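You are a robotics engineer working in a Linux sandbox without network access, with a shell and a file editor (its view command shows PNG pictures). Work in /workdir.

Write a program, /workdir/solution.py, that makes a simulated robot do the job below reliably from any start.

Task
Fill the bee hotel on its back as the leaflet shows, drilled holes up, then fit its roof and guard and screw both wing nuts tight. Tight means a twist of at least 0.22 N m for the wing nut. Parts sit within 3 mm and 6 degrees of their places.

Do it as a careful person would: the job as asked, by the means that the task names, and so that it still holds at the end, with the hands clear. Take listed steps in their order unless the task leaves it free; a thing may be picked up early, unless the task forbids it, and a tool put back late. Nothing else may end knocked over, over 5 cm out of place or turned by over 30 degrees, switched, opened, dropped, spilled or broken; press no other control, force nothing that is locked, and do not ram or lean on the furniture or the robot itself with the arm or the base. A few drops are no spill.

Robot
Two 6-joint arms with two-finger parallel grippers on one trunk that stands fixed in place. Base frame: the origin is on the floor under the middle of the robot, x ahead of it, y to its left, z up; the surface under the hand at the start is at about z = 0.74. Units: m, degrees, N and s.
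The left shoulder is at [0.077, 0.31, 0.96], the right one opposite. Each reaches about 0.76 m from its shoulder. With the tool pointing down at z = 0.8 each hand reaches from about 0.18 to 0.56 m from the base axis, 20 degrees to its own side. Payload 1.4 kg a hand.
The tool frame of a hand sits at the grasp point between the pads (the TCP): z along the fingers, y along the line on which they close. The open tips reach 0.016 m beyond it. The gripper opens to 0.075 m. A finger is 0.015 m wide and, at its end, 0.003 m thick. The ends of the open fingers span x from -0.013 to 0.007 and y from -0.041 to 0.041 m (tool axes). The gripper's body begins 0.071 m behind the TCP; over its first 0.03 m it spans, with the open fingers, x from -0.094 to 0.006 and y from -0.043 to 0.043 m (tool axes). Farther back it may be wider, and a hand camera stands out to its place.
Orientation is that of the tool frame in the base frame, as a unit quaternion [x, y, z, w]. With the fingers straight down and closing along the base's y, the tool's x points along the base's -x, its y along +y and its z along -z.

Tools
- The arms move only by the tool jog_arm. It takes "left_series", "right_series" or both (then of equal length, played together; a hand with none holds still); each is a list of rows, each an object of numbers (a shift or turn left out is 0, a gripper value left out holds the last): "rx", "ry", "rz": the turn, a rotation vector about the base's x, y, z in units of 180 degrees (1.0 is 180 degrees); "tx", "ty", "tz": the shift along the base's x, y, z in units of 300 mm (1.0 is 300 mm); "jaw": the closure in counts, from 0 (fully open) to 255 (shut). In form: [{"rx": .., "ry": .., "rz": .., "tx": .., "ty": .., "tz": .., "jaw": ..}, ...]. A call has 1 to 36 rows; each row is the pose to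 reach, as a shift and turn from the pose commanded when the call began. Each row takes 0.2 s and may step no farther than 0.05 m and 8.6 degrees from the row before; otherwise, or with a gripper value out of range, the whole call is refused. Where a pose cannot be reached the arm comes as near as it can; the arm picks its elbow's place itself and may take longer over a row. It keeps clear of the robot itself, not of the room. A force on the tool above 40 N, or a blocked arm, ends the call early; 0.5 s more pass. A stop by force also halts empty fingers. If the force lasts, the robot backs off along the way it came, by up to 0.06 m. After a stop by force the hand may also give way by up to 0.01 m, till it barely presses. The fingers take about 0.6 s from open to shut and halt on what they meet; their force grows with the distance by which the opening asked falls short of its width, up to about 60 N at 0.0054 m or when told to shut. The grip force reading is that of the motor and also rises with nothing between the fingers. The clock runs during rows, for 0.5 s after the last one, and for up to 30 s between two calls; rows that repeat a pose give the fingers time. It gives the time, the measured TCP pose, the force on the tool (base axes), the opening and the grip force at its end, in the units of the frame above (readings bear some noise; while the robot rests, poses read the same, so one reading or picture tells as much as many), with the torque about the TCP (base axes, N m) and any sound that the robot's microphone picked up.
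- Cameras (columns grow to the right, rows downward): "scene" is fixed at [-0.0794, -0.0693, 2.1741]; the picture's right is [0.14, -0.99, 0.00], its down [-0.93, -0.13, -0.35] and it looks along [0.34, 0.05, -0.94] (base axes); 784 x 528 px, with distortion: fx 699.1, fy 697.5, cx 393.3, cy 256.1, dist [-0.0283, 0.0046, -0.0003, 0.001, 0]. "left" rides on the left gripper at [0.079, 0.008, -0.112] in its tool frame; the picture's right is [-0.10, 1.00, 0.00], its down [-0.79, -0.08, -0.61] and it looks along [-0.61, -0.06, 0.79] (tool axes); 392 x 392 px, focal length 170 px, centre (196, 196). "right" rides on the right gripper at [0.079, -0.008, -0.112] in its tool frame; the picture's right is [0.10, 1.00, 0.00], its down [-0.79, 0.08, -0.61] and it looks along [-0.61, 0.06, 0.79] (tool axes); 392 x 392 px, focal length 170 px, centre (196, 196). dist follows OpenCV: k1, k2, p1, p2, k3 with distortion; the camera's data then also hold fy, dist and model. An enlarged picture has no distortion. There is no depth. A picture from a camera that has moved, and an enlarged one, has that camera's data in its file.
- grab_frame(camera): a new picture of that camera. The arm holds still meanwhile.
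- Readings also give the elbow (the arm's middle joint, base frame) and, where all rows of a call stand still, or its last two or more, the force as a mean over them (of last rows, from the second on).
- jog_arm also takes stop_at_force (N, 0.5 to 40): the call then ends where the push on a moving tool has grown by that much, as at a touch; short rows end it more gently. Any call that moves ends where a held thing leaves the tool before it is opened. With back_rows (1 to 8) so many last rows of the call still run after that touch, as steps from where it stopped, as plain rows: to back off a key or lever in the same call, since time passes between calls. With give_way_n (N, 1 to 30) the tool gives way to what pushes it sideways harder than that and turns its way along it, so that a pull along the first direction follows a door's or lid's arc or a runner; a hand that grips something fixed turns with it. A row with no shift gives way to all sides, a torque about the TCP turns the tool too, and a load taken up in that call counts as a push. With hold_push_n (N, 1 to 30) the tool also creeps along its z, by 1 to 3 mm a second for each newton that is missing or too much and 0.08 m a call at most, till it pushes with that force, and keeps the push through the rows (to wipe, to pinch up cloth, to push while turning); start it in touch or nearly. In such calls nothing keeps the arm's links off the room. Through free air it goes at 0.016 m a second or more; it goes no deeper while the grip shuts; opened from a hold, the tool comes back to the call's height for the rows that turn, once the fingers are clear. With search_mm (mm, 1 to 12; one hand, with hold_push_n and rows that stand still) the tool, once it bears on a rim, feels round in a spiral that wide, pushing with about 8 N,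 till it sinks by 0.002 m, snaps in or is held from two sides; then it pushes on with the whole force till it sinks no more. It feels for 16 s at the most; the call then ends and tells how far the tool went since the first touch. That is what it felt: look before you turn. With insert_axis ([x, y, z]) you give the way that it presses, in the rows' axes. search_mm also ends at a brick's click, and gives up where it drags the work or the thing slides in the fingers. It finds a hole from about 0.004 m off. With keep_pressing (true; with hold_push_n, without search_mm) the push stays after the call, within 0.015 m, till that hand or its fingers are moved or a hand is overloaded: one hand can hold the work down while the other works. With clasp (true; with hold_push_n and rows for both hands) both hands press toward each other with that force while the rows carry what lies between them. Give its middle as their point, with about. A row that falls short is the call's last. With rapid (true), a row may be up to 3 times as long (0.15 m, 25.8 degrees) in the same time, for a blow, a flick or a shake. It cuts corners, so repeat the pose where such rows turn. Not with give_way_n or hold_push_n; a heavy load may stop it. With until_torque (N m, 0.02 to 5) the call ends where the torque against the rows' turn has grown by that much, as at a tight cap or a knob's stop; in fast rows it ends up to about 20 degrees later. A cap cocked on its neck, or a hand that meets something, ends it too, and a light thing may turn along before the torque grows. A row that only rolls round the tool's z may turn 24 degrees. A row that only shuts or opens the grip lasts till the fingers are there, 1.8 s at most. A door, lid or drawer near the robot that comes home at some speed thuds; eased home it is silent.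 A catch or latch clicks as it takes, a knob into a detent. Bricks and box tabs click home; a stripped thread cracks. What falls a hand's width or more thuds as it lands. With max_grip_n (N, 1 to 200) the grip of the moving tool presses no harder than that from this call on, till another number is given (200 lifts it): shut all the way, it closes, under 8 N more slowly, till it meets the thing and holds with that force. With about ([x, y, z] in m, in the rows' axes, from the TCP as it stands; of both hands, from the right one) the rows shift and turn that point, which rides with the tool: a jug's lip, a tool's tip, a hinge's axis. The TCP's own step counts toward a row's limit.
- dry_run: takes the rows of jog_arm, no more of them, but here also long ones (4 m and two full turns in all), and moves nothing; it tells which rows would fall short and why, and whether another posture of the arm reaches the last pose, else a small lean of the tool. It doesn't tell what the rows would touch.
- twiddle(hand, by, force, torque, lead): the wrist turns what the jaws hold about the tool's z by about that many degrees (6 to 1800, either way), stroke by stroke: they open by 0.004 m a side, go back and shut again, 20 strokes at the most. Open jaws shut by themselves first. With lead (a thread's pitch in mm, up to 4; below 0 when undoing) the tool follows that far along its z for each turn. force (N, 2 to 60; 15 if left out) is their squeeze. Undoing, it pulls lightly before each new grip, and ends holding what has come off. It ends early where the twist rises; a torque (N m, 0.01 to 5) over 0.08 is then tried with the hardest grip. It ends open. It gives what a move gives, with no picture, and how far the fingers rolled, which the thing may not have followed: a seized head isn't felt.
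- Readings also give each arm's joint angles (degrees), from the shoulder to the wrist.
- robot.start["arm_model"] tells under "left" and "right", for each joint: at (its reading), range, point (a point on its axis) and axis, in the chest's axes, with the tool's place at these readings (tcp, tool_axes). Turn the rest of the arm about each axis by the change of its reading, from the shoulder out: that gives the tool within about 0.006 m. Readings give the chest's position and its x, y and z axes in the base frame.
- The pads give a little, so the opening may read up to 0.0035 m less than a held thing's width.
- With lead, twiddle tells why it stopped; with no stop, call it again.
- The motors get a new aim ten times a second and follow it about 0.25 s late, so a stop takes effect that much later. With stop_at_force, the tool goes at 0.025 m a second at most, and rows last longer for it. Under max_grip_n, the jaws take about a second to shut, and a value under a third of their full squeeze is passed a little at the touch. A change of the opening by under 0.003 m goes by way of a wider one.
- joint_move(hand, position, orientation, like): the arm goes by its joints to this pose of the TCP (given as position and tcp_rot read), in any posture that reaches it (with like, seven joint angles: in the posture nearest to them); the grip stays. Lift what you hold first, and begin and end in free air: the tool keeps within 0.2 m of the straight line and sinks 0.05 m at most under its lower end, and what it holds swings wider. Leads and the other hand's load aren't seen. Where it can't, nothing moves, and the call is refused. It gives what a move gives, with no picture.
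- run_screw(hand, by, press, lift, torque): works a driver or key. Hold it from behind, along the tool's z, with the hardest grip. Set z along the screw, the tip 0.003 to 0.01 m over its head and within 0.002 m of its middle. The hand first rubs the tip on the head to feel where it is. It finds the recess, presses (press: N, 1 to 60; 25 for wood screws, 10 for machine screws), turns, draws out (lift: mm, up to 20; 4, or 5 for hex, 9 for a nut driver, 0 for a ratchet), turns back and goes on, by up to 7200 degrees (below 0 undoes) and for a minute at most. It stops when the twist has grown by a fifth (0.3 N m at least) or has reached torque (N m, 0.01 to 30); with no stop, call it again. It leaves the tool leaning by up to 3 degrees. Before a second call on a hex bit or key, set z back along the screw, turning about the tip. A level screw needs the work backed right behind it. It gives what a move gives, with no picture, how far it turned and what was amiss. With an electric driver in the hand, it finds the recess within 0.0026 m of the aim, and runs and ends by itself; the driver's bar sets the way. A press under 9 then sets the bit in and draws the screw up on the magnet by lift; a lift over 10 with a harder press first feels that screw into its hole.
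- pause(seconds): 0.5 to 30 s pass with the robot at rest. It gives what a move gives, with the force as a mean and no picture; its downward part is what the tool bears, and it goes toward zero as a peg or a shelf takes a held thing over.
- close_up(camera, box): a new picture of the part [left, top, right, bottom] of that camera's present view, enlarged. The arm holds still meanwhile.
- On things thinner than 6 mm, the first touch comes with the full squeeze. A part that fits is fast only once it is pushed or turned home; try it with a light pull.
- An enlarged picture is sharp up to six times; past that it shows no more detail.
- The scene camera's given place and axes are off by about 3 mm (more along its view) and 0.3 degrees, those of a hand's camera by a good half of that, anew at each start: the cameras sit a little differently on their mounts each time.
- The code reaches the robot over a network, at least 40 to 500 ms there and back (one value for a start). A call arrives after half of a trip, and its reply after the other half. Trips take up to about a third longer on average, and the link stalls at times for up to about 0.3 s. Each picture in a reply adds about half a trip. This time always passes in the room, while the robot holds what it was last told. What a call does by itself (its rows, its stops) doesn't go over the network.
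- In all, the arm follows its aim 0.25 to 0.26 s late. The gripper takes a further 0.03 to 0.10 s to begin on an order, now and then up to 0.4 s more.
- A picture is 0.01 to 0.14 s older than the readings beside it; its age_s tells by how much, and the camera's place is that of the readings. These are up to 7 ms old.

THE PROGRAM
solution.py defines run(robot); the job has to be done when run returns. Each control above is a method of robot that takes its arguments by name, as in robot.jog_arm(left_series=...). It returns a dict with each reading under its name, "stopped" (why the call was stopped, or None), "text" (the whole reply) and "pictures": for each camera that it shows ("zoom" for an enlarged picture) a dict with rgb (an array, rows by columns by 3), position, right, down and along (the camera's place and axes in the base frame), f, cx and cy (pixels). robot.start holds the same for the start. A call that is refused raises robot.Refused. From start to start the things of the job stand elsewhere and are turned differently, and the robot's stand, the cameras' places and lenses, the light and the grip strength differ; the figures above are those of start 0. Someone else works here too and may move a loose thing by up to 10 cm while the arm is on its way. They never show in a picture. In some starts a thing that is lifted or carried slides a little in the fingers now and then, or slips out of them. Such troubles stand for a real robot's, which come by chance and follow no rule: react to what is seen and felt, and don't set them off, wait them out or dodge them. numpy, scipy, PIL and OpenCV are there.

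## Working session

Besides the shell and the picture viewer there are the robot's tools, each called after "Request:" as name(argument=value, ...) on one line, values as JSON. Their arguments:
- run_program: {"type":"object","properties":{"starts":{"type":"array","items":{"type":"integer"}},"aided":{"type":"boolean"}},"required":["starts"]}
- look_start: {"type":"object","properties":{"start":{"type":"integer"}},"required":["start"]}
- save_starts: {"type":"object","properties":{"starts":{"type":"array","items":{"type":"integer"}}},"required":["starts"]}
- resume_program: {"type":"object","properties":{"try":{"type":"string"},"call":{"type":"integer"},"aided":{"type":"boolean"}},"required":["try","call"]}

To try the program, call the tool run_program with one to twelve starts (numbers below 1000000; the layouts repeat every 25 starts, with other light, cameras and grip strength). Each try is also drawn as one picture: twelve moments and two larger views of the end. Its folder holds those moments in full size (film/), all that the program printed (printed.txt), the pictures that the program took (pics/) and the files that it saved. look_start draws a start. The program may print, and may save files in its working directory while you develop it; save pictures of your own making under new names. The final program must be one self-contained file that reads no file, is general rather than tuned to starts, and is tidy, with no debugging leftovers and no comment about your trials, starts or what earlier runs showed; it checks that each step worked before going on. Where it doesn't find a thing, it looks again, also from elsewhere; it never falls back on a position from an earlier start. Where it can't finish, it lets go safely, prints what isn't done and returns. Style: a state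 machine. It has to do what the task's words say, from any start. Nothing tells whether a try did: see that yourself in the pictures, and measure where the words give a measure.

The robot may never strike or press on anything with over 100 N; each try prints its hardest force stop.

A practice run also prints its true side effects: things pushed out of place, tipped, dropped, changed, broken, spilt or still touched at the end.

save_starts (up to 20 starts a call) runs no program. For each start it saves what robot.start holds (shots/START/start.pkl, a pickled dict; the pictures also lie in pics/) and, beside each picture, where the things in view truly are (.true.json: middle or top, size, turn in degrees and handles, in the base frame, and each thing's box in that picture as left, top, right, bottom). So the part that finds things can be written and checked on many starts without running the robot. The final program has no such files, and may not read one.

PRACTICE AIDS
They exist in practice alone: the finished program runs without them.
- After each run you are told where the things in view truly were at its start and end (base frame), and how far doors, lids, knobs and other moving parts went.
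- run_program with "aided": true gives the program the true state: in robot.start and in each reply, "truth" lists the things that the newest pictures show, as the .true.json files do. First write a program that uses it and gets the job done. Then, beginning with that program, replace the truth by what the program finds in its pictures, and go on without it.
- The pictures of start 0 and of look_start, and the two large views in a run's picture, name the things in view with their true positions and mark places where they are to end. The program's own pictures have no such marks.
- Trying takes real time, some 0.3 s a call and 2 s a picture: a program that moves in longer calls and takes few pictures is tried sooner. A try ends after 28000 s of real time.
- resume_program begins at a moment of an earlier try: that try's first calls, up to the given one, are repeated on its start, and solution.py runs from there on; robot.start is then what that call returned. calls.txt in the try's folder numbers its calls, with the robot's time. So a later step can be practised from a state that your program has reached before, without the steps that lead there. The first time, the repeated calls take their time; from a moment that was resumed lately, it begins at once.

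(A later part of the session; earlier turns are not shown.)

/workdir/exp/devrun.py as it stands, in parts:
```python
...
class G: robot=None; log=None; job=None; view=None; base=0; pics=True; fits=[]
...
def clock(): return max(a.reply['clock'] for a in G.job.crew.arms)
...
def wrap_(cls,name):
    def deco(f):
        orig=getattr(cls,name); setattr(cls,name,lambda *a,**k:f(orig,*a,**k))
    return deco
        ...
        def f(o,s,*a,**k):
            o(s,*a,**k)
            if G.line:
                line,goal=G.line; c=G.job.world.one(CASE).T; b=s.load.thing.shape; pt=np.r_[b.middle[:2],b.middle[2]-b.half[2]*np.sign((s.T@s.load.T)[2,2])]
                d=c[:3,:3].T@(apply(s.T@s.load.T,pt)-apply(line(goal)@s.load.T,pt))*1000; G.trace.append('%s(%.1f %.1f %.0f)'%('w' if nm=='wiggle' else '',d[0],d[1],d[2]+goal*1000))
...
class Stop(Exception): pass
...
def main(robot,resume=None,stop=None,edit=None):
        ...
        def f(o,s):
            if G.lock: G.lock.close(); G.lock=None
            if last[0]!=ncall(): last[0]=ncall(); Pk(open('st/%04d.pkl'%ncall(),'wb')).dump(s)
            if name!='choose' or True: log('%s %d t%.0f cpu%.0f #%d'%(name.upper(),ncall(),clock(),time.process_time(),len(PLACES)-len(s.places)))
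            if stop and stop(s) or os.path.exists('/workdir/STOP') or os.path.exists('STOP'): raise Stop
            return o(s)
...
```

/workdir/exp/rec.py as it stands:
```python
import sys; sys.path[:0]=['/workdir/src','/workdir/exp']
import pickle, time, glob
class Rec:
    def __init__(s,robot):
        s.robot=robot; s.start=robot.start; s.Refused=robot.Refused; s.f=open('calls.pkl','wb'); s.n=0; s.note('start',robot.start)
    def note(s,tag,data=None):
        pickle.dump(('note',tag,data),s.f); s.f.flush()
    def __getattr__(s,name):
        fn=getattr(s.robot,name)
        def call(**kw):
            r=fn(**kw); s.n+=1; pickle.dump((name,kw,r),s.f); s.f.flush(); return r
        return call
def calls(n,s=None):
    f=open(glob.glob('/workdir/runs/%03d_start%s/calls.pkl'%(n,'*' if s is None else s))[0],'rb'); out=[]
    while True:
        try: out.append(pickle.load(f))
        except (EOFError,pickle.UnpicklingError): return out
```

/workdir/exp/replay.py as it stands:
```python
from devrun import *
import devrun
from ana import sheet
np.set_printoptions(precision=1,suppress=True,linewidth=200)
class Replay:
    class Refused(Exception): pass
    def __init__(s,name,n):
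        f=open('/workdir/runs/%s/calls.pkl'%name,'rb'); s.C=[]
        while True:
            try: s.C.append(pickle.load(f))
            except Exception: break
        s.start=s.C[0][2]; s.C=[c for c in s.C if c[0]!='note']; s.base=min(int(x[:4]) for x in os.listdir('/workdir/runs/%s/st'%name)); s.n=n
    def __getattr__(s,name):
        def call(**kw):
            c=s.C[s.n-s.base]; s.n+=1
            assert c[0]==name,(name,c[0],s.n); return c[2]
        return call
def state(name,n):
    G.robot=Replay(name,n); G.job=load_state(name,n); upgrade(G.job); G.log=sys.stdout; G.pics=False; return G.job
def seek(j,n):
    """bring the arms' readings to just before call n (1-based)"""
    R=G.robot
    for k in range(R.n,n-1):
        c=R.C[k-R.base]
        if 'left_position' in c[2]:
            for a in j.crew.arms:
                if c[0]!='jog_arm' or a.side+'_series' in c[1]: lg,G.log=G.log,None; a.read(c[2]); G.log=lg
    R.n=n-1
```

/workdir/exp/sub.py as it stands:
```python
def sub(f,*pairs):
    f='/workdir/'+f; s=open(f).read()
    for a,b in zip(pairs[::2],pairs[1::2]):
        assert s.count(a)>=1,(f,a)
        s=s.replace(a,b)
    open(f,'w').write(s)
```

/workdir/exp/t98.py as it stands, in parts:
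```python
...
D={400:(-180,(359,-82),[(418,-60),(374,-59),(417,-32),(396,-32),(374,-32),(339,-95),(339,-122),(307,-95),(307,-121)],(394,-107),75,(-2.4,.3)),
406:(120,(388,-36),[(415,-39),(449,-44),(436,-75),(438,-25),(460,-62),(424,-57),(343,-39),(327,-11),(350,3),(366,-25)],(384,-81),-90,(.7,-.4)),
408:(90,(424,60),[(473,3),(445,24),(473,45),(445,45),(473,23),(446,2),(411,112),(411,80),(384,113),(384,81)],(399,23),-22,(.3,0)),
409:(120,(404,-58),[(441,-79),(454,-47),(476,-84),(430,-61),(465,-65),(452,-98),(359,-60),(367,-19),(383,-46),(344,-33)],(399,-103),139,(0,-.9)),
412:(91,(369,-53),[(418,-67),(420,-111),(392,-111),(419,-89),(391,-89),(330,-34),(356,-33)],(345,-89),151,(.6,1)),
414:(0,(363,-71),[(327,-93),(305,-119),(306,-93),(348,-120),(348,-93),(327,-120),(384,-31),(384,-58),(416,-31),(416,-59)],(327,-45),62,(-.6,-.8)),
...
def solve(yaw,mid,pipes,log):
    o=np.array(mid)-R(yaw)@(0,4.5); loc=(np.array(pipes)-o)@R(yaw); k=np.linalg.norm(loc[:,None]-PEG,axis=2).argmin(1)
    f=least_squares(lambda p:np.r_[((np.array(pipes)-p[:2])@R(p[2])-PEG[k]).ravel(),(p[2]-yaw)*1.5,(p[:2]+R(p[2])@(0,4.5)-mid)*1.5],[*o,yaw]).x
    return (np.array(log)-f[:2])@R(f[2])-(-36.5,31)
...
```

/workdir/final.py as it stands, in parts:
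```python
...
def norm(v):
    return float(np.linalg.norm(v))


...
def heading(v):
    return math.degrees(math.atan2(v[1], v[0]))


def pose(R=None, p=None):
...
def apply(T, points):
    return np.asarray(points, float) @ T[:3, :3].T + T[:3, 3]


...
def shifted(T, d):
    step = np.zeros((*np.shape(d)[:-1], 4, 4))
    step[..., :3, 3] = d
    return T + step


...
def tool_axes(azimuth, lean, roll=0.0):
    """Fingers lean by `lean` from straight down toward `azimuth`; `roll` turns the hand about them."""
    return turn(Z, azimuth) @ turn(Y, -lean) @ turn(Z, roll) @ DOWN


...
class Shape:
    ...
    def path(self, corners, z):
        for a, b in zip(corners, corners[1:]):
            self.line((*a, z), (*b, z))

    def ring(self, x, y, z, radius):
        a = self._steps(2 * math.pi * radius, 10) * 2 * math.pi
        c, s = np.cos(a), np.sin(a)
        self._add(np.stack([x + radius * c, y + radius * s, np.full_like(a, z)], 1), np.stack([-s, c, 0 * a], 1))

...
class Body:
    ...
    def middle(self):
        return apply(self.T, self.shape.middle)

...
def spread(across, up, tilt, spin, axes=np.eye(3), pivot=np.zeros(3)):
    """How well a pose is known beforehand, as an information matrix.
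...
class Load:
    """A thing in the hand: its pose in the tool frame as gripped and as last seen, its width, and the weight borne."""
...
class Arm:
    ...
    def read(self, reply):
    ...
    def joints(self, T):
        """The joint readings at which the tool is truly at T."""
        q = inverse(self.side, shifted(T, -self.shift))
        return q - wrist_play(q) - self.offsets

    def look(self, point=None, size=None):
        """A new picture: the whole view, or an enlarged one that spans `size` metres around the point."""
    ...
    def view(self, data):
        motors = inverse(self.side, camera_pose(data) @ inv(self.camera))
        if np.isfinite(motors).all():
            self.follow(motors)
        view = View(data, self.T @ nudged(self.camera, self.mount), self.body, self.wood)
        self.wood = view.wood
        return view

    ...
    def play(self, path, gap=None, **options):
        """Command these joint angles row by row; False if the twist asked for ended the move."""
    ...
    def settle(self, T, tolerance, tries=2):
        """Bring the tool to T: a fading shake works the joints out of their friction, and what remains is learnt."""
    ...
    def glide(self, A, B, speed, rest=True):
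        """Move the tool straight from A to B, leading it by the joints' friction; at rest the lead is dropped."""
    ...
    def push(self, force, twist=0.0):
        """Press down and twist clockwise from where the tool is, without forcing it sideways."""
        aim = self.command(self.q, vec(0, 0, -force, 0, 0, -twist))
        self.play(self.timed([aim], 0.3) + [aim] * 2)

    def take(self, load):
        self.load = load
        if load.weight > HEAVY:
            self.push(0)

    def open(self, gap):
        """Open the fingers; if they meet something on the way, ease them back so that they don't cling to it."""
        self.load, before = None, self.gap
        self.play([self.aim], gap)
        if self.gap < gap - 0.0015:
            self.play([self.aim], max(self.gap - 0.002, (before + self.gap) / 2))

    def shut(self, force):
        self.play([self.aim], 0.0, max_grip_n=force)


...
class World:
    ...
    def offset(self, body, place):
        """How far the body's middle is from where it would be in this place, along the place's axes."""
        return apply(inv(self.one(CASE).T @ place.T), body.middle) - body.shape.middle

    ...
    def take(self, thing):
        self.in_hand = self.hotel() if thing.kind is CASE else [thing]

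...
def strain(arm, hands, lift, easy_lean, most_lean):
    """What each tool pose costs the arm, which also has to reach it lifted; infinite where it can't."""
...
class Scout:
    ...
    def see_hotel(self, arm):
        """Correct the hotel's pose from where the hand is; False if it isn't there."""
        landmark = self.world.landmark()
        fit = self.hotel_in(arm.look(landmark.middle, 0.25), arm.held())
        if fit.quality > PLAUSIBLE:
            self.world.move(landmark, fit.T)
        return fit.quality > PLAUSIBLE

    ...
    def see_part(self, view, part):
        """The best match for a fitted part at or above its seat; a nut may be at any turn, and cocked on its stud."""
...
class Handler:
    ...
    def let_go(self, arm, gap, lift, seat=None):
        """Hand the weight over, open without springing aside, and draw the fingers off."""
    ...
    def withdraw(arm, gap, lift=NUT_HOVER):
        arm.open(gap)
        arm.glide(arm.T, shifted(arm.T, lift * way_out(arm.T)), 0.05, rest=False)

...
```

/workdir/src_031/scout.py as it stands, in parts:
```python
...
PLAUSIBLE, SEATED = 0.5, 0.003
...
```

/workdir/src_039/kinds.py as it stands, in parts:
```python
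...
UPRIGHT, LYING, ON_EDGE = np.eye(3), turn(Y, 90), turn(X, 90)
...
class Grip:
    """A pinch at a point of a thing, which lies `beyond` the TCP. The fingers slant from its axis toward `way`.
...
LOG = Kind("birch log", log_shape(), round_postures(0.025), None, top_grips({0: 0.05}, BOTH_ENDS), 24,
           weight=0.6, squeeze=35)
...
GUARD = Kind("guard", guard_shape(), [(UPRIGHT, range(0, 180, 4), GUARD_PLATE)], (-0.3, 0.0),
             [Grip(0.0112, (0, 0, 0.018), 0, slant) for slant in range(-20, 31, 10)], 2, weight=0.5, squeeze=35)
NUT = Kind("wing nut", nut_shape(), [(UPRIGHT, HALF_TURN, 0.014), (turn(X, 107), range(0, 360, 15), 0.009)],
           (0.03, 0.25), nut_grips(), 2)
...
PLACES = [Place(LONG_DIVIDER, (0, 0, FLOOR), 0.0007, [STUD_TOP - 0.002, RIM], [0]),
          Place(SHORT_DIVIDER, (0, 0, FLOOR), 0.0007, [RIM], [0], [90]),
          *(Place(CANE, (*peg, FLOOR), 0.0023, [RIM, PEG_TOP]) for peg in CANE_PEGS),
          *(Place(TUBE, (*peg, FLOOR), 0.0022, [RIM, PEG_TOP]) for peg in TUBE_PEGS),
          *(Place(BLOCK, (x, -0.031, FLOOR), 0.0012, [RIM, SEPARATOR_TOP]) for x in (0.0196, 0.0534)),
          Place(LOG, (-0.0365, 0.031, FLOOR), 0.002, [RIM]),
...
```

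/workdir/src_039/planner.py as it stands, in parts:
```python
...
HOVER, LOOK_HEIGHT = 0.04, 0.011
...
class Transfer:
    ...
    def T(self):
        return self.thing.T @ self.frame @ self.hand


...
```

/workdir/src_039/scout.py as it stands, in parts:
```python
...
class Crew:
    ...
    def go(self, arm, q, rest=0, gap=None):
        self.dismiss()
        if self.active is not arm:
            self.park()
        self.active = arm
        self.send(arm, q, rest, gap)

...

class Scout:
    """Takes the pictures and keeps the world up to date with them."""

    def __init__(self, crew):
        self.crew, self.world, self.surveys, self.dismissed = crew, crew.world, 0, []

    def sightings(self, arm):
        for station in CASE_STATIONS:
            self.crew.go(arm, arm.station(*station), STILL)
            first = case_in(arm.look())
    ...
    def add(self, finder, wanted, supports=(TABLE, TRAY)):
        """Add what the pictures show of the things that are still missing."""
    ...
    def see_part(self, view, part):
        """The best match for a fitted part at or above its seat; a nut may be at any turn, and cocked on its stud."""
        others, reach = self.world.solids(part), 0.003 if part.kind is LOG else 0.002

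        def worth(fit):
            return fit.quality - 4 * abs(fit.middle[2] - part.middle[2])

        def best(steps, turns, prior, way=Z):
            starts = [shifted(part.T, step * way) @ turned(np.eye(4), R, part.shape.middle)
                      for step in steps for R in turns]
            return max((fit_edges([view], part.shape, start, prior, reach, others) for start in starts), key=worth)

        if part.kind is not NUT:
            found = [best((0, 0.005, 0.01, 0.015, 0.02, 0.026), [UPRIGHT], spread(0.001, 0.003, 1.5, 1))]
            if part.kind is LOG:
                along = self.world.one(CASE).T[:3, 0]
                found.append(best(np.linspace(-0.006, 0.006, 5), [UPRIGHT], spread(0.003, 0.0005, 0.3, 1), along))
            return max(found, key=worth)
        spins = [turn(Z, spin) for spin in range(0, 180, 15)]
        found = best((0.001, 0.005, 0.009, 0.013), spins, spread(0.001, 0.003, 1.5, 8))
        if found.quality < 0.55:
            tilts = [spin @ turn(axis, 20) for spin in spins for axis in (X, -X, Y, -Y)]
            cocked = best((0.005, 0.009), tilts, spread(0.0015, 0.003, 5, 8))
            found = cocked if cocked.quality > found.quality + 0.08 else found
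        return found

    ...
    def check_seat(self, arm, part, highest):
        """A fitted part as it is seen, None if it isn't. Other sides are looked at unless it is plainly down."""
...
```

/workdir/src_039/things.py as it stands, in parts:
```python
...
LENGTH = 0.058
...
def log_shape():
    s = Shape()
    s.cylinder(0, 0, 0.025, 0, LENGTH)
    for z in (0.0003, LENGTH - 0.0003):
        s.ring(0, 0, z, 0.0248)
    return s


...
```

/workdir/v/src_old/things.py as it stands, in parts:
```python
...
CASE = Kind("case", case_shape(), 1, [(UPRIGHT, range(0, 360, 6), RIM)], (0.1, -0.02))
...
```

View /workdir/v/a.png

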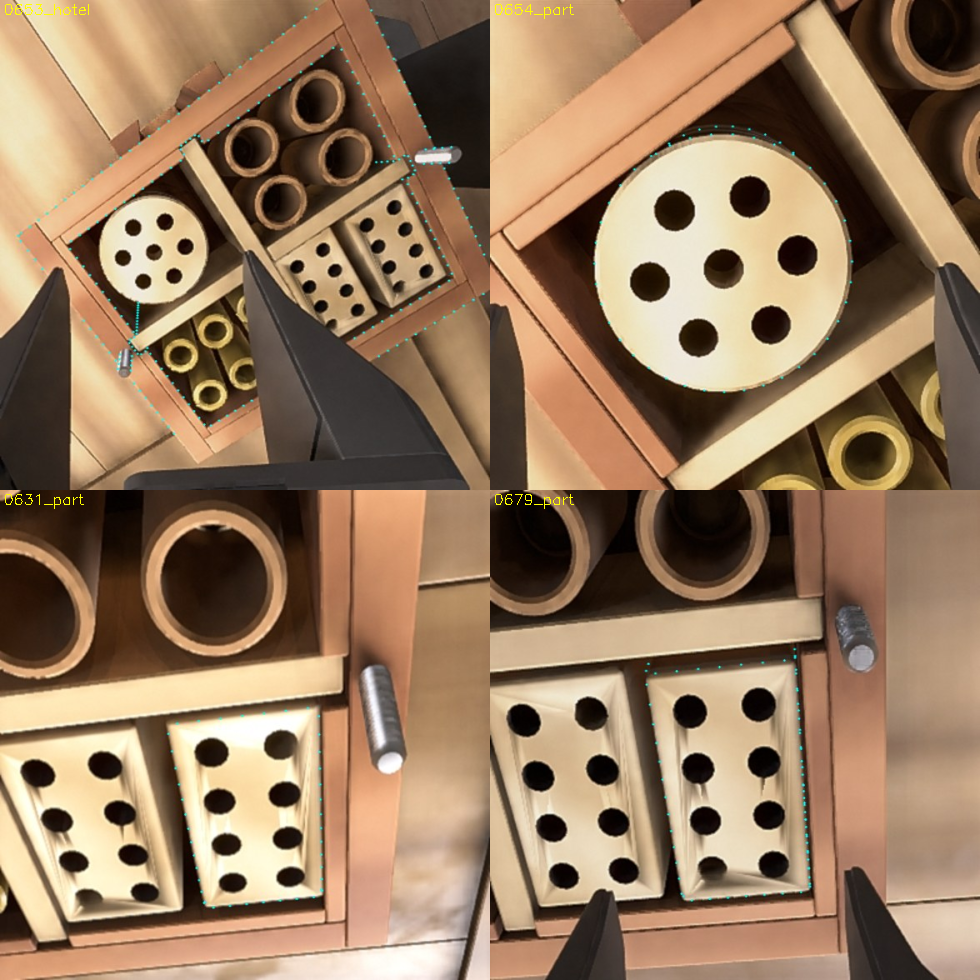

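```bash
cd /workdir/exp; cat > t99.py <<'EOF'
from replay import *
from t98 import D,solve
import re
def verifies(name):
    return [int(l.split()[1]) for l in open('/workdir/runs/%s/log.txt'%name) if l.startswith('VERIFY') and l.rstrip().endswith('#14')]
def measure(name,n):
    j=state(name,n); G.log=None; arm=j.crew.active; part=j.thing; s=j.scout
    G.robot.n+=1; s.see_hotel(arm); v=arm.look(part.middle,0.1); f=s.see_part(v,part)
    return j,v,f,part
if __name__=='__main__':
  E=[]
  for s,(yaw,mid,pipes,log,ly,m) in D.items():
    name='039_start%d'%s; j,v,f,part=measure(name,verifies(name)[-1]); t=solve(yaw,mid,pipes,log); C=inv(j.world.one(CASE).T@PLACES[14].T)
    top=apply(C@f.T,LENGTH*Z); eye=apply(C,v.eye); ray=eye+(top-eye)*(LENGTH-eye[2])/(top[2]-eye[2])
    old=j.world.offset(f,PLACES[14])[:2]*1e3
    print(s,'true',t,'old',old,'top',top[:2]*1e3,'ray',ray[:2]*1e3,'dz %.1f'%(1e3*(top[2]-LENGTH)),'eye',eye*1e3); E.append([old-t,top[:2]*1e3-t,ray[:2]*1e3-t])
  print(np.mean(E,0)*10,np.sqrt(np.mean(np.square(E),0))*10)
  name='039_start400'
  for n,calls_ in ((679,range(672,681)),(692,range(685,694))):
    j=state(name,n); G.log=None; C=inv(j.world.one(CASE).T@PLACES[14].T)
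    for k in calls_:
        c=G.robot.C[k-1-G.robot.base]
        if 'left_position' in c[2]:
            a=j.crew.arms[0]; a.read(c[2]); T=C@a.T; print(k,c[0],(apply(T,0.012*Z)-LENGTH*Z)*1e3,'gap %.1f'%(a.gap*1e3),'closing %.0f'%heading(T[:,1]),'z',T[:3,2]*57,'x',T[:3,0])
EOF
python t99.py
```

```text
    hotel 694 q0.88 [-1.2  0.5  0.1 -0.   0.   0.1]
    part 695 q0.93 [-2.4  0.3  1.1  0.1 -0.  -0. ]
400 true [ 1.9 -1. ] old [ 2.5 -0.1] top [ 2.5 -0.1] ray [ 2.3 -0.5] dz 1.0 eye [ 43.2  68.6 217.2]
    hotel 730 q0.93 [ 0.4  0.8  0.   0.  -0.1  0.1]
    part 731 q0.97 [ 0.7 -0.4  1.8 -0.2 -0.3  0. ]
406 true [-0.2 -0.8] old [-0.6 -0.2] top [-0.4 -0.1] ray [-0.2 -0.7] dz 1.8 eye [-27.9  59.8 243.9]
    hotel 675 q0.91 [-0.1 -0.2  0.  -0.  -0.  -0. ]
    part 676 q0.96 [ 0.3  0.   1.7  0.1 -0.3  0. ]
408 true [-0.6 -1.7] old [ 0.  -0.1] top [0. 0.] ray [-0.3 -0.8] dz 1.7 eye [ 28.9  85.3 231.5]
    hotel 644 q0.85 [ 0.1 -0.3  0.1  0.  -0.  -0.1]
    part 645 q0.99 [-0.  -0.9  0.9  0.4 -0.4 -0. ]
409 true [0.1 0.2] old [-0.9  0.7] top [-0.9  1. ] ray [-0.6  0.5] dz 0.9 eye [-63.8  83.5 215. ]
    hotel 696 q0.91 [ 0.4 -1.  -0.  -0.1  0.  -0.1]
    part 697 q0.96 [ 0.6  1.   1.7  0.1  0.  -0. ]
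412 true [ 1.2 -1.7] old [ 1.  -0.5] top [ 1.  -0.5] ray [ 1.1 -1.2] dz 1.7 eye [ -6.6  78.2 243.2]
    hotel 857 q0.81 [ 0.5 -0.7 -0.  -0.1 -0.  -0.1]
    part 858 q0.84 [-0.6 -0.8  2.1  0.5 -0.6 -0. ]
414 true [ 0.  -0.6] old [-0.9 -1.2] top [-1.2 -1.5] ray [-0.8 -0.6] dz 2.1 eye [-29.4 -72.  242. ]
    hotel 653 q0.87 [-0.2  0.1  0.1 -0.1  0.   0. ]
    part 654 q0.95 [ 1.6 -0.5  1.9  1.4  0.9 -0. ]
416 true [-3.   1.4] old [-2.   1.2] top [-2.4  1.9] ray [-2.6  1.7] dz 1.8 eye [ 13.7  31.1 260.5]
    hotel 660 q0.93 [-0.3  0.2 -0.1 -0.   0.1 -0. ]
    part 661 q0.98 [-0.3  0.7  1.2 -0.1 -0.5  0. ]
418 true [0.1 0.4] old [-0.6 -0.6] top [-0.7 -0.9] ray [-0.3 -0.2] dz 1.2 eye [-58.5 -83.2 224.2]
    hotel 709 q0.86 [ 0.1  0.7 -0.   0.   0.   0.1]
    part 710 q0.97 [ 0.6  0.4  1.5 -0.  -0.6  0. ]
419 true [-1.1 -0.6] old [ 0.3 -0.2] top [0.3 0.1] ray [-0.  -0.4] dz 1.5 eye [ 43.6  58.8 237.6]
    hotel 676 q0.89 [-0.2  0.1 -0.  -0.1 -0.  -0.1]
    part 677 q0.95 [-1.3  0.1  2.   0.  -0.4  0. ]
421 true [0.9 0. ] old [0.8 1.3] top [0.8 1.5] ray [1.2 0.8] dz 2.0 eye [-30.3  63.4 251.4]
    hotel 628 q0.84 [-0.6  0.2  0.4 -0.   0.1  0. ]
    part 629 q0.95 [-0.1 -0.5  1.4 -0.2 -0.8  0. ]
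422 true [-1.  -0.2] old [-0.5  0.4] top [-0.4  0.8] ray [-0.8  0.2] dz 1.4 eye [ 50.9  73.7 233. ]
    hotel 702 q0.91 [-0.2 -0.1  0.3  0.  -0.1 -0. ]
    part 703 q0.98 [-0.9  0.1  0.8 -0.1 -0.1 -0. ]
423 true [-0.3 -0.4] old [ 0.3 -0.9] top [ 0.3 -1. ] ray [ 0.1 -0.7] dz 0.8 eye [ 43.7 -60.7 232.6]
[[1.2 4. ]
 [0.7 5.4]
 [0.8 2.5]] [[ 7.7  8.6]
 [ 7.8 10.3]
 [ 5.2  4.7]]
673 jog_arm [ 178.8 -662.5  183. ] gap 59.2 closing -30 z [  0.   -0.1 -57. ] x [ 0.5  0.9 -0. ]
675 jog_arm [ 178.9 -662.5  183. ] gap 59.2 closing -30 z [  0.   -0.1 -57. ] x [ 0.5  0.9 -0. ]
676 jog_arm [ 179.1 -662.6  183. ] gap 59.2 closing -30 z [  0.1  -0.1 -57. ] x [ 0.5  0.9 -0. ]
677 jog_arm [ 179.1 -662.5  183.2] gap 59.2 closing -30 z [  0.1  -0.1 -57. ] x [ 0.5  0.9 -0. ]
678 jog_arm [ 179.1 -662.5  183.2] gap 59.2 closing -30 z [  0.1  -0.1 -57. ] x [ 0.5  0.9 -0. ]
679 jog_arm [ 179.  -662.6  183.3] gap 59.2 closing -30 z [  0.   -0.1 -57. ] x [ 0.5  0.9 -0. ]
680 jog_arm [ 179.  -662.6  183.3] gap 59.2 closing -30 z [  0.   -0.1 -57. ] x [ 0.5  0.9 -0. ]
686 jog_arm [ 178.7 -662.1  183.8] gap 59.2 closing -30 z [ -0.   -0.2 -57. ] x [ 0.5  0.9 -0. ]
688 jog_arm [ 178.7 -662.1  183.8] gap 59.2 closing -30 z [ -0.   -0.2 -57. ] x [ 0.5  0.9 -0. ]
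689 jog_arm [ 178.8 -662.   183.9] gap 59.2 closing -30 z [  0.   -0.2 -57. ] x [ 0.5  0.9 -0. ]
690 jog_arm [ 178.8 -661.9  184. ] gap 59.2 closing -30 z [  0.   -0.2 -57. ] x [ 0.5  0.9 -0. ]
691 jog_arm [ 178.8 -661.9  184. ] gap 59.2 closing -30 z [  0.   -0.2 -57. ] x [ 0.5  0.9 -0. ]
692 jog_arm [ 178.9 -662.1  184. ] gap 59.2 closing -30 z [  0.   -0.2 -57. ] x [ 0.5  0.9 -0. ]
693 jog_arm [ 178.9 -662.1  184. ] gap 59.2 closing -30 z [  0.   -0.2 -57. ] x [ 0.5  0.9 -0. ]
```

```bash
cd /workdir/exp; cat > t100.py <<'EOF'
from t99 import *
for name in ('039_start400','034_start156'):
  ns=verifies(name)
  for n0,n in zip(ns,ns[1:]):
    try: j,v,f,part=measure(name,n0)
    except Exception as e: print(repr(e)); continue
    C=inv(j.world.one(CASE).T@PLACES[14].T); top=apply(C@f.T,LENGTH*Z); eye=apply(C,v.eye); print('ray',1e3*(eye+(top-eye)*(LENGTH-eye[2])/(top[2]-eye[2])))
    j=state(name,n); G.log=None; C=inv(j.world.one(CASE).T@PLACES[14].T)
    for k in range(n-7,n+1):
        c=G.robot.C[k-1-G.robot.base]
        if 'left_position' in c[2]:
            a=j.crew.active; a.read(c[2]); T=C@a.T; print(k,c[0],(apply(T,0.012*Z)-LENGTH*Z)*1e3,'gap %.1f'%(a.gap*1e3),'closing %.0f'%heading(T[:,1]),'z',T[:3,2]*57,'x',T[:3,0],c[2][a.side+'_grasp_force'])
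EOF
python t100.py | grep -v "hotel\|part"; sed -n 165,204p ../src/things.py; python ov.py 039_start400 330 3 668_part 674_hotel 682_part 687_hotel 695_part
```

```text
ray [ 3.2 -1.8 58. ]
673 jog_arm [-0.8 -0.8 21.9] gap 60.7 closing -37 z [  0.1   0.  -57. ] x [0.6 0.8 0. ] 0.1
675 jog_arm [ 0.6  0.1 -2.1] gap 60.7 closing -37 z [ -0.2  -0.1 -57. ] x [ 0.6  0.8 -0. ] 0.0
676 jog_arm [ 1.8  0.1 -5.2] gap 49.4 closing -37 z [  0.1  -0.1 -57. ] x [ 0.6  0.8 -0. ] 6.1
677 jog_arm [ 2.   0.  -4.9] gap 49.4 closing -37 z [  0.1  -0.2 -57. ] x [ 0.6  0.8 -0. ] 6.2
678 jog_arm [ 2.   0.  -4.9] gap 54.5 closing -37 z [  0.1  -0.2 -57. ] x [ 0.6  0.8 -0. ] 0.0
679 jog_arm [ 3.   0.4 31.8] gap 54.5 closing -37 z [ -0.1  -0.3 -57. ] x [ 0.6  0.8 -0. ] 0.1
ray [ 3.2 -1.  58. ]
686 jog_arm [ 1.1 -0.6 23. ] gap 60.5 closing -37 z [  0.2   0.1 -57. ] x [0.6 0.8 0. ] 0.1
688 jog_arm [ 1.1 -0.5 -2.3] gap 60.3 closing -37 z [ -0.1  -0.  -57. ] x [ 0.6  0.8 -0. ] 0.1
689 jog_arm [ 1.7 -0.6 -5.9] gap 49.5 closing -37 z [  0.3  -0.1 -57. ] x [0.6 0.8 0. ] 6.3
690 jog_arm [ 1.8 -0.6 -5.5] gap 49.5 closing -37 z [  0.3  -0.1 -57. ] x [0.6 0.8 0. ] 6.5
691 jog_arm [ 1.4 -0.2 -5. ] gap 55.3 closing -37 z [  0.2   0.1 -57. ] x [0.6 0.8 0. ] 0.1
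692 jog_arm [ 0.5 -1.  33.6] gap 55.6 closing -37 z [ -0.1  -0.1 -57. ] x [ 0.6  0.8 -0. ] 0.2
ray [ 5.6  0.8 58. ]
729 jog_arm [-0.5  0.2 21.3] gap 60.6 closing 37 z [ -0.    0.2 -57. ] x [-0.6  0.8  0. ] 0.0
731 jog_arm [-0.7  0.5 -3.8] gap 60.6 closing 37 z [ -0.   -0.4 -57. ] x [-0.6  0.8 -0. ] 0.0
732 jog_arm [ 0.1  2.1 -7.1] gap 49.1 closing 37 z [  0.3   0.1 -57. ] x [-0.6  0.8 -0. ] 6.4
733 jog_arm [ 0.   2.3 -6.8] gap 49.1 closing 37 z [  0.2   0.1 -57. ] x [-0.6  0.8 -0. ] 6.7
734 jog_arm [-1.1  1.9 -6.3] gap 55.1 closing 37 z [ -0.1  -0.  -57. ] x [-0.6  0.8  0. ] 0.1
735 jog_arm [-1.2  2.  31.7] gap 55.1 closing 37 z [ -0.2  -0.2 -57. ] x [-0.6  0.8 -0. ] 0.0
ray [ 4.2 -0.3 58. ]
742 jog_arm [ 0.2  0.8 21.7] gap 60.9 closing -37 z [  0.    0.1 -57. ] x [0.6 0.8 0. ] 0.1
744 jog_arm [ 0.   0.1 -2.6] gap 60.9 closing -37 z [ -0.   -0.4 -57. ] x [ 0.6  0.8 -0. ] 0.0
745 jog_arm [ 0.7 -0.7 -5.1] gap 49.7 closing -37 z [  0.2  -0.3 -57. ] x [ 0.6  0.8 -0. ] 2.9
746 jog_arm [ 0.7 -0.8 -5.2] gap 49.7 closing -37 z [  0.2  -0.4 -57. ] x [ 0.6  0.8 -0. ] 3.1
747 jog_arm [ 0.9 -0.  -5.4] gap 54.8 closing -37 z [  0.3  -0.3 -57. ] x [ 0.6  0.8 -0. ] 0.0
748 jog_arm [ 1.   0.7 33.1] gap 54.8 closing -37 z [  0.3  -0.6 -57. ] x [ 0.6  0.8 -0. ] 0.2
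ray [ 4.1 -0.2 58. ]
755 jog_arm [-0.2 -0.5 23.7] gap 60.8 closing -37 z [ -0.1  -0.1 -57. ] x [ 0.6  0.8 -0. ] 0.0
757 jog_arm [-0.2 -0.2 -2.4] gap 60.9 closing -37 z [ -0.1  -0.3 -57. ] x [ 0.6  0.8 -0. ] 0.0
758 jog_arm [ 0.7  0.7 -7.2] gap 49.5 closing -37 z [  0.2   0.  -57. ] x [0.6 0.8 0. ] 4.6
759 jog_arm [ 0.8  0.6 -7.1] gap 49.5 closing -37 z [  0.2  -0.  -57. ] x [0.6 0.8 0. ] 5.0
760 jog_arm [ 1.   1.2 -6.7] gap 54.4 closing -37 z [  0.3   0.1 -57. ] x [0.6 0.8 0. ] 0.0
761 jog_arm [ 1.4  0.8 31. ] gap 54.4 closing -37 z [  0.4  -0.  -57. ] x [0.6 0.8 0. ] 0.1
    root = gap_mm / 2000 + 0.0245
    s.box(-0.094, 0.009, -root, root, -0.075, -0.061, False)
    s.box(-0.094, 0.006, -0.043, 0.043, -0.093, -0.071, False)
    s.box(-0.09, -0.009, -0.034, 0.034, -0.2, -0.093, False)
    return s


@functools.lru_cache(None)
def hand_spheres(gap_mm, camera_side):
    """Balls that fill the hand, as rows of x, y, z and radius in the tool frame."""
    rows, table = [], np.array(FINGER)[::-1].T
    for z in (0.0147, 0.01, 0.004, -0.003, -0.011, -0.02, -0.03, -0.042, -0.054):
        x0, x1, thick = (np.interp(z, table[0], column) for column in table[1:])
        for x in np.linspace(x0 + thick / 2, x1 - thick / 2, round((x1 - x0) / max(0.004, 1.2 * thick)) + 1):
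            rows += [(x, side * (gap_mm / 2000 + thick / 2), z, thick / 2) for side in (-1, 1)]
    rows += [(x, y, -0.076, 0.02) for x in (-0.08, -0.056, -0.032, -0.008) for y in (-0.032, -0.011, 0.011, 0.032)]
    rows += [(-0.08, 0, -0.103, 0.018)] + [(x, 0, -0.128, 0.01) for x in (0.01, 0.035, 0.06)]
    rows += [(-0.044, 0, z, 0.04) for z in (-0.11, -0.14, -0.17, -0.2, -0.24)]
    return np.array(rows + [(0.087, camera_side * 0.008, -0.124, 0.019)])


def wrist_shape():
    """The room that a hand takes behind its fingers, with its camera and a margin."""
    s = Shape()
    s.box(-0.11, 0.025, -0.07, 0.07, -0.3, -0.05, False)
    s.box(0, 0.12, -0.035, 0.035, -0.16, -0.09, False)
    return s


def counter_shape():
    """The kitchen counter at the table's front left corner, in the tray's frame."""
    s = Shape()
    s.box(-0.8, TABLE_FRONT + 0.002, TABLE_LEFT - 0.018, 0.95, 0, 0.172, False)
    return s


def trunk_shape():
    s = Shape()
    s.box(-0.3, 0.165, -0.445, 0.445, 0.6, 0.9, False)
    for y in (-0.3, 0.3):
```

View /workdir/v/a.png

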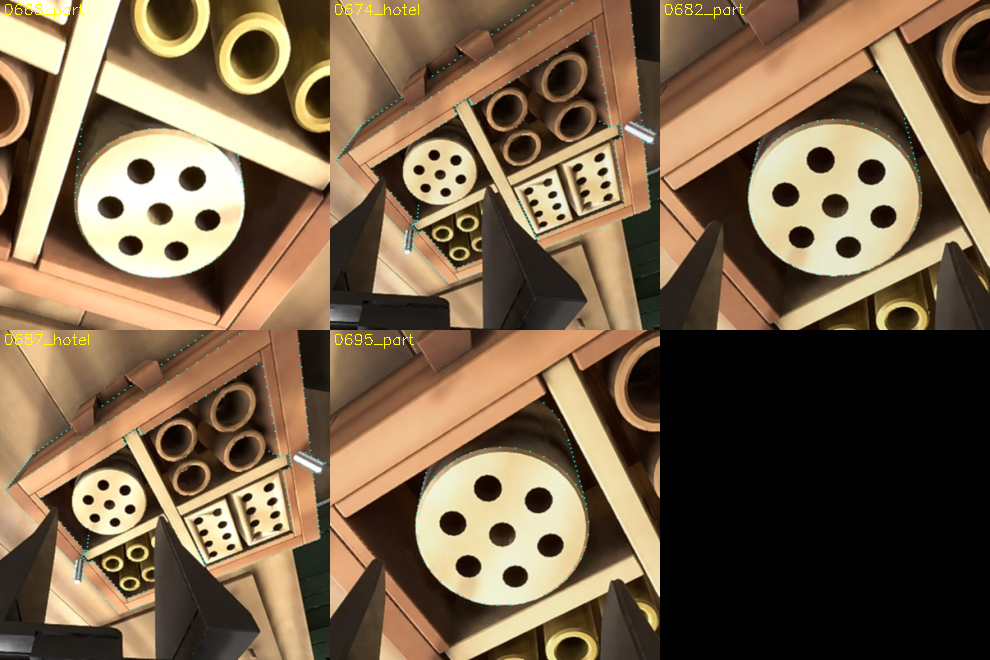

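```bash
cd /workdir; cat exp/inject.py; sed -n '/^def main/,$p' exp/devrun.py; grep -n "centre" -B1 -A3 exp/devrun.py; grep -n "def tool_axes" -A6 src/*.py
```

```text
from devrun import *
done=set()
@wrap_(Job,'choose')
def _(o,s):
    if 'cut' not in done:
        done.add('cut'); s.places=[PLACES[k] for k in (0,1,2,8,14,15)]
    return o(s)
@wrap_(Handler,'lower')
def _(o,s,arm,place,line,top,goal):
    c=s.world.one(CASE); k=place.kind
    def off(x,y): return lambda h: shifted(line(h),c.T[:3,:3]@vec(x,y,0)/1000)
    if k in done: return o(s,arm,place,line,top,goal)
    done.add(k); rng=np.random.default_rng(os.getpid())
    if k in PIPES:
        a=rng.uniform(0,6.28); l=off(4*math.cos(a),4*math.sin(a)); arm.glide(line(top),l(top),.02); arm.glide(l(top),l(.024),.025,rest=False); log('    INJECT hooked'); return True
    if k is LOG: log('    INJECT log'); return o(s,arm,place,off(rng.choice([-4.5,4.5]),0),top,goal)
    if k is ROOF:
        for x,y in ((2.5,1),(-2.5,1),(0,2.5),(4,0.5),(-4,0.5)):
            l=off(x,y); arm.settle(l(top),.01,1); log('    INJECT roof',x,y)
            if o(s,arm,place,l,top,.04): arm.push(0); arm.glide(arm.T,shifted(arm.T,(line(top)-arm.T)[2,3]*Z),.025)
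            arm.settle(line(top),.01,1); s.scout.see_hotel(arm); log('    ',G.hotel)
        arm.settle(line(top),.01,1)
    return o(s,arm,place,line,top,goal)
def main(robot,resume=None,stop=None,edit=None):
    G.robot=Rec(robot); G.log=open('log.txt','w'); os.makedirs('ov',exist_ok=True); os.makedirs('st',exist_ok=True)
    if resume: G.job=load_state(*resume); G.base=resume[1]; upgrade(G.job)
    else: G.job=Job(G.robot)
    if edit: edit(G.job)
    last=[None]
    def enter(name):
        def f(o,s):
            if G.lock: G.lock.close(); G.lock=None
            if last[0]!=ncall(): last[0]=ncall(); Pk(open('st/%04d.pkl'%ncall(),'wb')).dump(s)
            if name!='choose' or True: log('%s %d t%.0f cpu%.0f #%d'%(name.upper(),ncall(),clock(),time.process_time(),len(PLACES)-len(s.places)))
            if stop and stop(s) or os.path.exists('/workdir/STOP') or os.path.exists('STOP'): raise Stop
            return o(s)
        return f
    for st in State:
        if st is not State.END: wrap_(Job,st.name.lower())(enter(st.name.lower()))
    try: G.job.run()
    except Stop: print('stopped')
    except Exception: log(traceback.format_exc()); print(traceback.format_exc()[-500:])
117-    wrap_(Arm,nm)(mk(nm))
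118:@wrap_(Handler,'centre')
119:def _(o,s,log_,off): log('    centre',ncall(),off*1000); o(s,log_,off); log('    centred',ncall())
120-_nestle=Handler.nestle
121-def nestle(arm,T,side):
122-    if G.line: G.trace.append('N%+d'%side)
src/geom.py:134:def tool_axes(azimuth, lean, roll=0.0):
src/geom.py-135-    """Fingers lean by `lean` from straight down toward `azimuth`; `roll` turns the hand about them."""
src/geom.py-136-    return turn(Z, azimuth) @ turn(Y, -lean) @ turn(Z, roll) @ DOWN
```

```bash
cd /workdir; python - <<'EOF'
import sys; sys.path[:0]=['exp']
from sub import sub
sub('src/things.py','s.ring(0, 0, z, 0.0248)','s.ring(0, 0, z, 0.025)')
sub('src/kinds.py','Grip(0.0112, (0, 0, 0.018), 0, slant)','Grip(0.0112, (0, 0, 0.0195), 0, slant)')
sub('src/scout.py','''        if part.kind is not NUT:
            found = [best((0, 0.005, 0.01, 0.015, 0.02, 0.026), [UPRIGHT], spread(0.001, 0.003, 1.5, 1))]
            if part.kind is LOG:
                along = self.world.one(CASE).T[:3, 0]
                found.append(best(np.linspace(-0.006, 0.006, 5), [UPRIGHT], spread(0.003, 0.0005, 0.3, 1), along))
            return max(found, key=worth)
''','''        if part.kind is not NUT:
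            found = best((0, 0.005, 0.01, 0.015, 0.02, 0.026), [UPRIGHT], spread(0.001, 0.003, 1.5, 1))
            if part.kind is LOG:
                along = self.world.one(CASE).T[:3, 0]
                aside = best(np.linspace(-0.006, 0.006, 5), [UPRIGHT], spread(0.003, 0.001, 0.3, 1), along)
                return stood_down(max(found, aside, key=worth), part, view.eye)
            return found
''',
'''class Scout:
''','''def stood_down(fit, part, eye):
    """One picture tells distance and tilt poorly: a filling seen at about its seat's height stands upright there,
    with its top on the line of sight."""
    top, sight = apply(part.T, LENGTH * Z), apply(fit.T, LENGTH * Z) - eye
    if abs(fit.middle[2] - part.middle[2]) <= SEATED:
        fit.T = shifted(part.T, eye + sight * (top - eye)[2] / sight[2] - top)
    return fit


class Scout:
''')
EOF
cat > exp/inject3.py <<'EOF'
from devrun import *
done=set(); rng=np.random.default_rng(os.getpid())
@wrap_(Job,'choose')
def _(o,s):
    if 'cut' not in done:
        done.add('cut'); s.places=[PLACES[k] for k in (0,1,14)]
    return o(s)
def pinch(self,lg,offset,diag=37,gap=0.06,depth=0.007,slants=(0,),lift=0.012,target=(0,0),walls=False,share=0.0,force=35):
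    case=self.world.one(CASE); way=90+math.copysign(diag,offset[0]*offset[1]); top=lg.seat[:3,3]+(LENGTH-depth)*Z
    grips=np.array([pose(R,top-0.016*R[:,2]) for R in (tool_axes(way+back,slant) for back in (0,180) for slant in slants)])
    costs=np.array([strain(arm,case.T@grips,HOVER,15,33) for arm in self.crew.arms])
    which,k=np.unravel_index(np.argmin(costs),costs.shape); arm,grip=self.crew.arms[which],grips[k]
    entry=shifted(grip,vec(*offset,0)*share); above=shifted(entry,0.025*Z); goal=shifted(grip,vec(*target,0))
    self.crew.go(arm,arm.joints(case.T@above),gap=gap)
    for _ in range(2):
        arm.settle(case.T@above,0.002); self.scout.see_hotel(arm)
    tr=[]
    def note(): tr.append('(%.1f %.1f %.1f g%.0f)'%(*((inv(case.T)@arm.T-grip)[:3,3]*1e3),arm.gap*1e3))
    arm.glide(case.T@above,case.T@shifted(entry,-0.002*Z),0.015,rest=False); note()
    if walls: arm.play([arm.aim],0.062); note()
    arm.shut(force); note()
    if lift:
        self.world.take(lg); arm.take(Load(lg,inv(grip)@lg.seat,0.05))
        up=case.T@shifted(goal,lift*Z)
        arm.glide(arm.T,up,0.015,rest=False); note()
        arm.glide(up,case.T@shifted(goal,-0.003*Z),0.015,rest=False); note()
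        self.let_go(arm,0.055,0.035,lg.seat)
    else:
        arm.push(0); note(); self.withdraw(arm,0.055)
    log('      ',arm.side[0],' '.join(tr))
V={'A':dict(),'B':dict(slants=(15,),depth=0.009),'C':dict(diag=0,gap=0.056,share=0.5,walls=True,depth=0.008),'D':dict(lift=0),'E':dict(diag=0,gap=0.056,share=0.5,depth=0.008,slants=(0,10))}
@wrap_(Job,'verify')
def _(o,s):
    if s.thing.kind is not LOG: return o(s)
    def measure():
        seen=s.scout.check_seat(s.crew.active,s.thing,SEATED); return s.world.offset(seen,s.places[0])[:2]
    off=measure(); log('  first',off*1e3)
    for name in list('ABCDE')*2:
        try:
            for _ in range(2):
                if abs(off[0])<0.002:
                    pinch(s.handler,s.thing,off,target=(rng.choice([-.0032,.0032]),rng.uniform(-.001,.001)),diag=0,gap=0.056,share=0.5,depth=0.008); off=measure()
            before=off; pinch(s.handler,s.thing,off,**V[name]); off=measure()
            log('  TRIAL',name,before*1e3,'->',off*1e3,'%.1f'%(norm(off)*1e3))
        except Setback as e:
            log('  TRIAL',name,'setback',e); a=s.crew.active; s.world.in_hand=[]; s.handler.withdraw(a,0.055); off=measure()
    raise Stop
EOF
cat > solution.py <<'EOF'
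import sys; sys.path[:0]=['/workdir/exp']
from inject3 import *
def run(robot): main(robot, stop=lambda j:clock()>1500)
EOF
cd exp; python t99.py | grep -v "hotel\|part" | head -18; cd ..; python -c "
import sys; sys.path[:0]=['exp']
import inject3"
```

```text
400 true [ 1.9 -1. ] old [ 2.2 -0.6] top [ 2.2 -0.6] ray [ 2.2 -0.6] dz -0.0 eye [ 43.2  68.6 217.2]
406 true [-0.2 -0.8] old [-0.2 -0.7] top [-0.2 -0.7] ray [-0.2 -0.7] dz 0.0 eye [-27.9  59.8 243.9]
408 true [-0.6 -1.7] old [-0.3 -0.8] top [-0.3 -0.8] ray [-0.3 -0.8] dz 0.0 eye [ 28.9  85.3 231.5]
409 true [0.1 0.2] old [-0.6  0.5] top [-0.6  0.5] ray [-0.6  0.5] dz 0.0 eye [-63.8  83.5 215. ]
412 true [ 1.2 -1.7] old [ 1.  -1.3] top [ 1.  -1.3] ray [ 1.  -1.3] dz 0.0 eye [ -6.6  78.2 243.2]
414 true [ 0.  -0.6] old [-0.8 -0.6] top [-0.8 -0.6] ray [-0.8 -0.6] dz -0.0 eye [-29.4 -72.  242. ]
416 true [-3.   1.4] old [-2.5  1.6] top [-2.5  1.6] ray [-2.5  1.6] dz -0.0 eye [ 13.7  31.1 260.5]
418 true [0.1 0.4] old [-0.3 -0.2] top [-0.3 -0.2] ray [-0.3 -0.2] dz 0.0 eye [-58.5 -83.2 224.2]
419 true [-1.1 -0.6] old [-0.  -0.4] top [-0.  -0.4] ray [-0.  -0.4] dz 0.0 eye [ 43.6  58.8 237.6]
421 true [0.9 0. ] old [1.1 0.8] top [1.1 0.8] ray [1.1 0.8] dz 0.0 eye [-30.3  63.4 251.4]
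422 true [-1.  -0.2] old [-0.8  0.2] top [-0.8  0.2] ray [-0.8  0.2] dz -0.0 eye [ 50.9  73.7 233. ]
423 true [-0.3 -0.4] old [ 0.1 -0.7] top [ 0.1 -0.7] ray [ 0.1 -0.7] dz -0.0 eye [ 43.7 -60.7 232.6]
[[0.8 2.4]
 [0.8 2.4]
 [0.8 2.4]] [[5.3 4.5]
 [5.3 4.5]
 [5.3 4.5]]
673 jog_arm [ 178.8 -662.5  183. ] gap 59.2 closing -30 z [  0.   -0.1 -57. ] x [ 0.5  0.9 -0. ]
```

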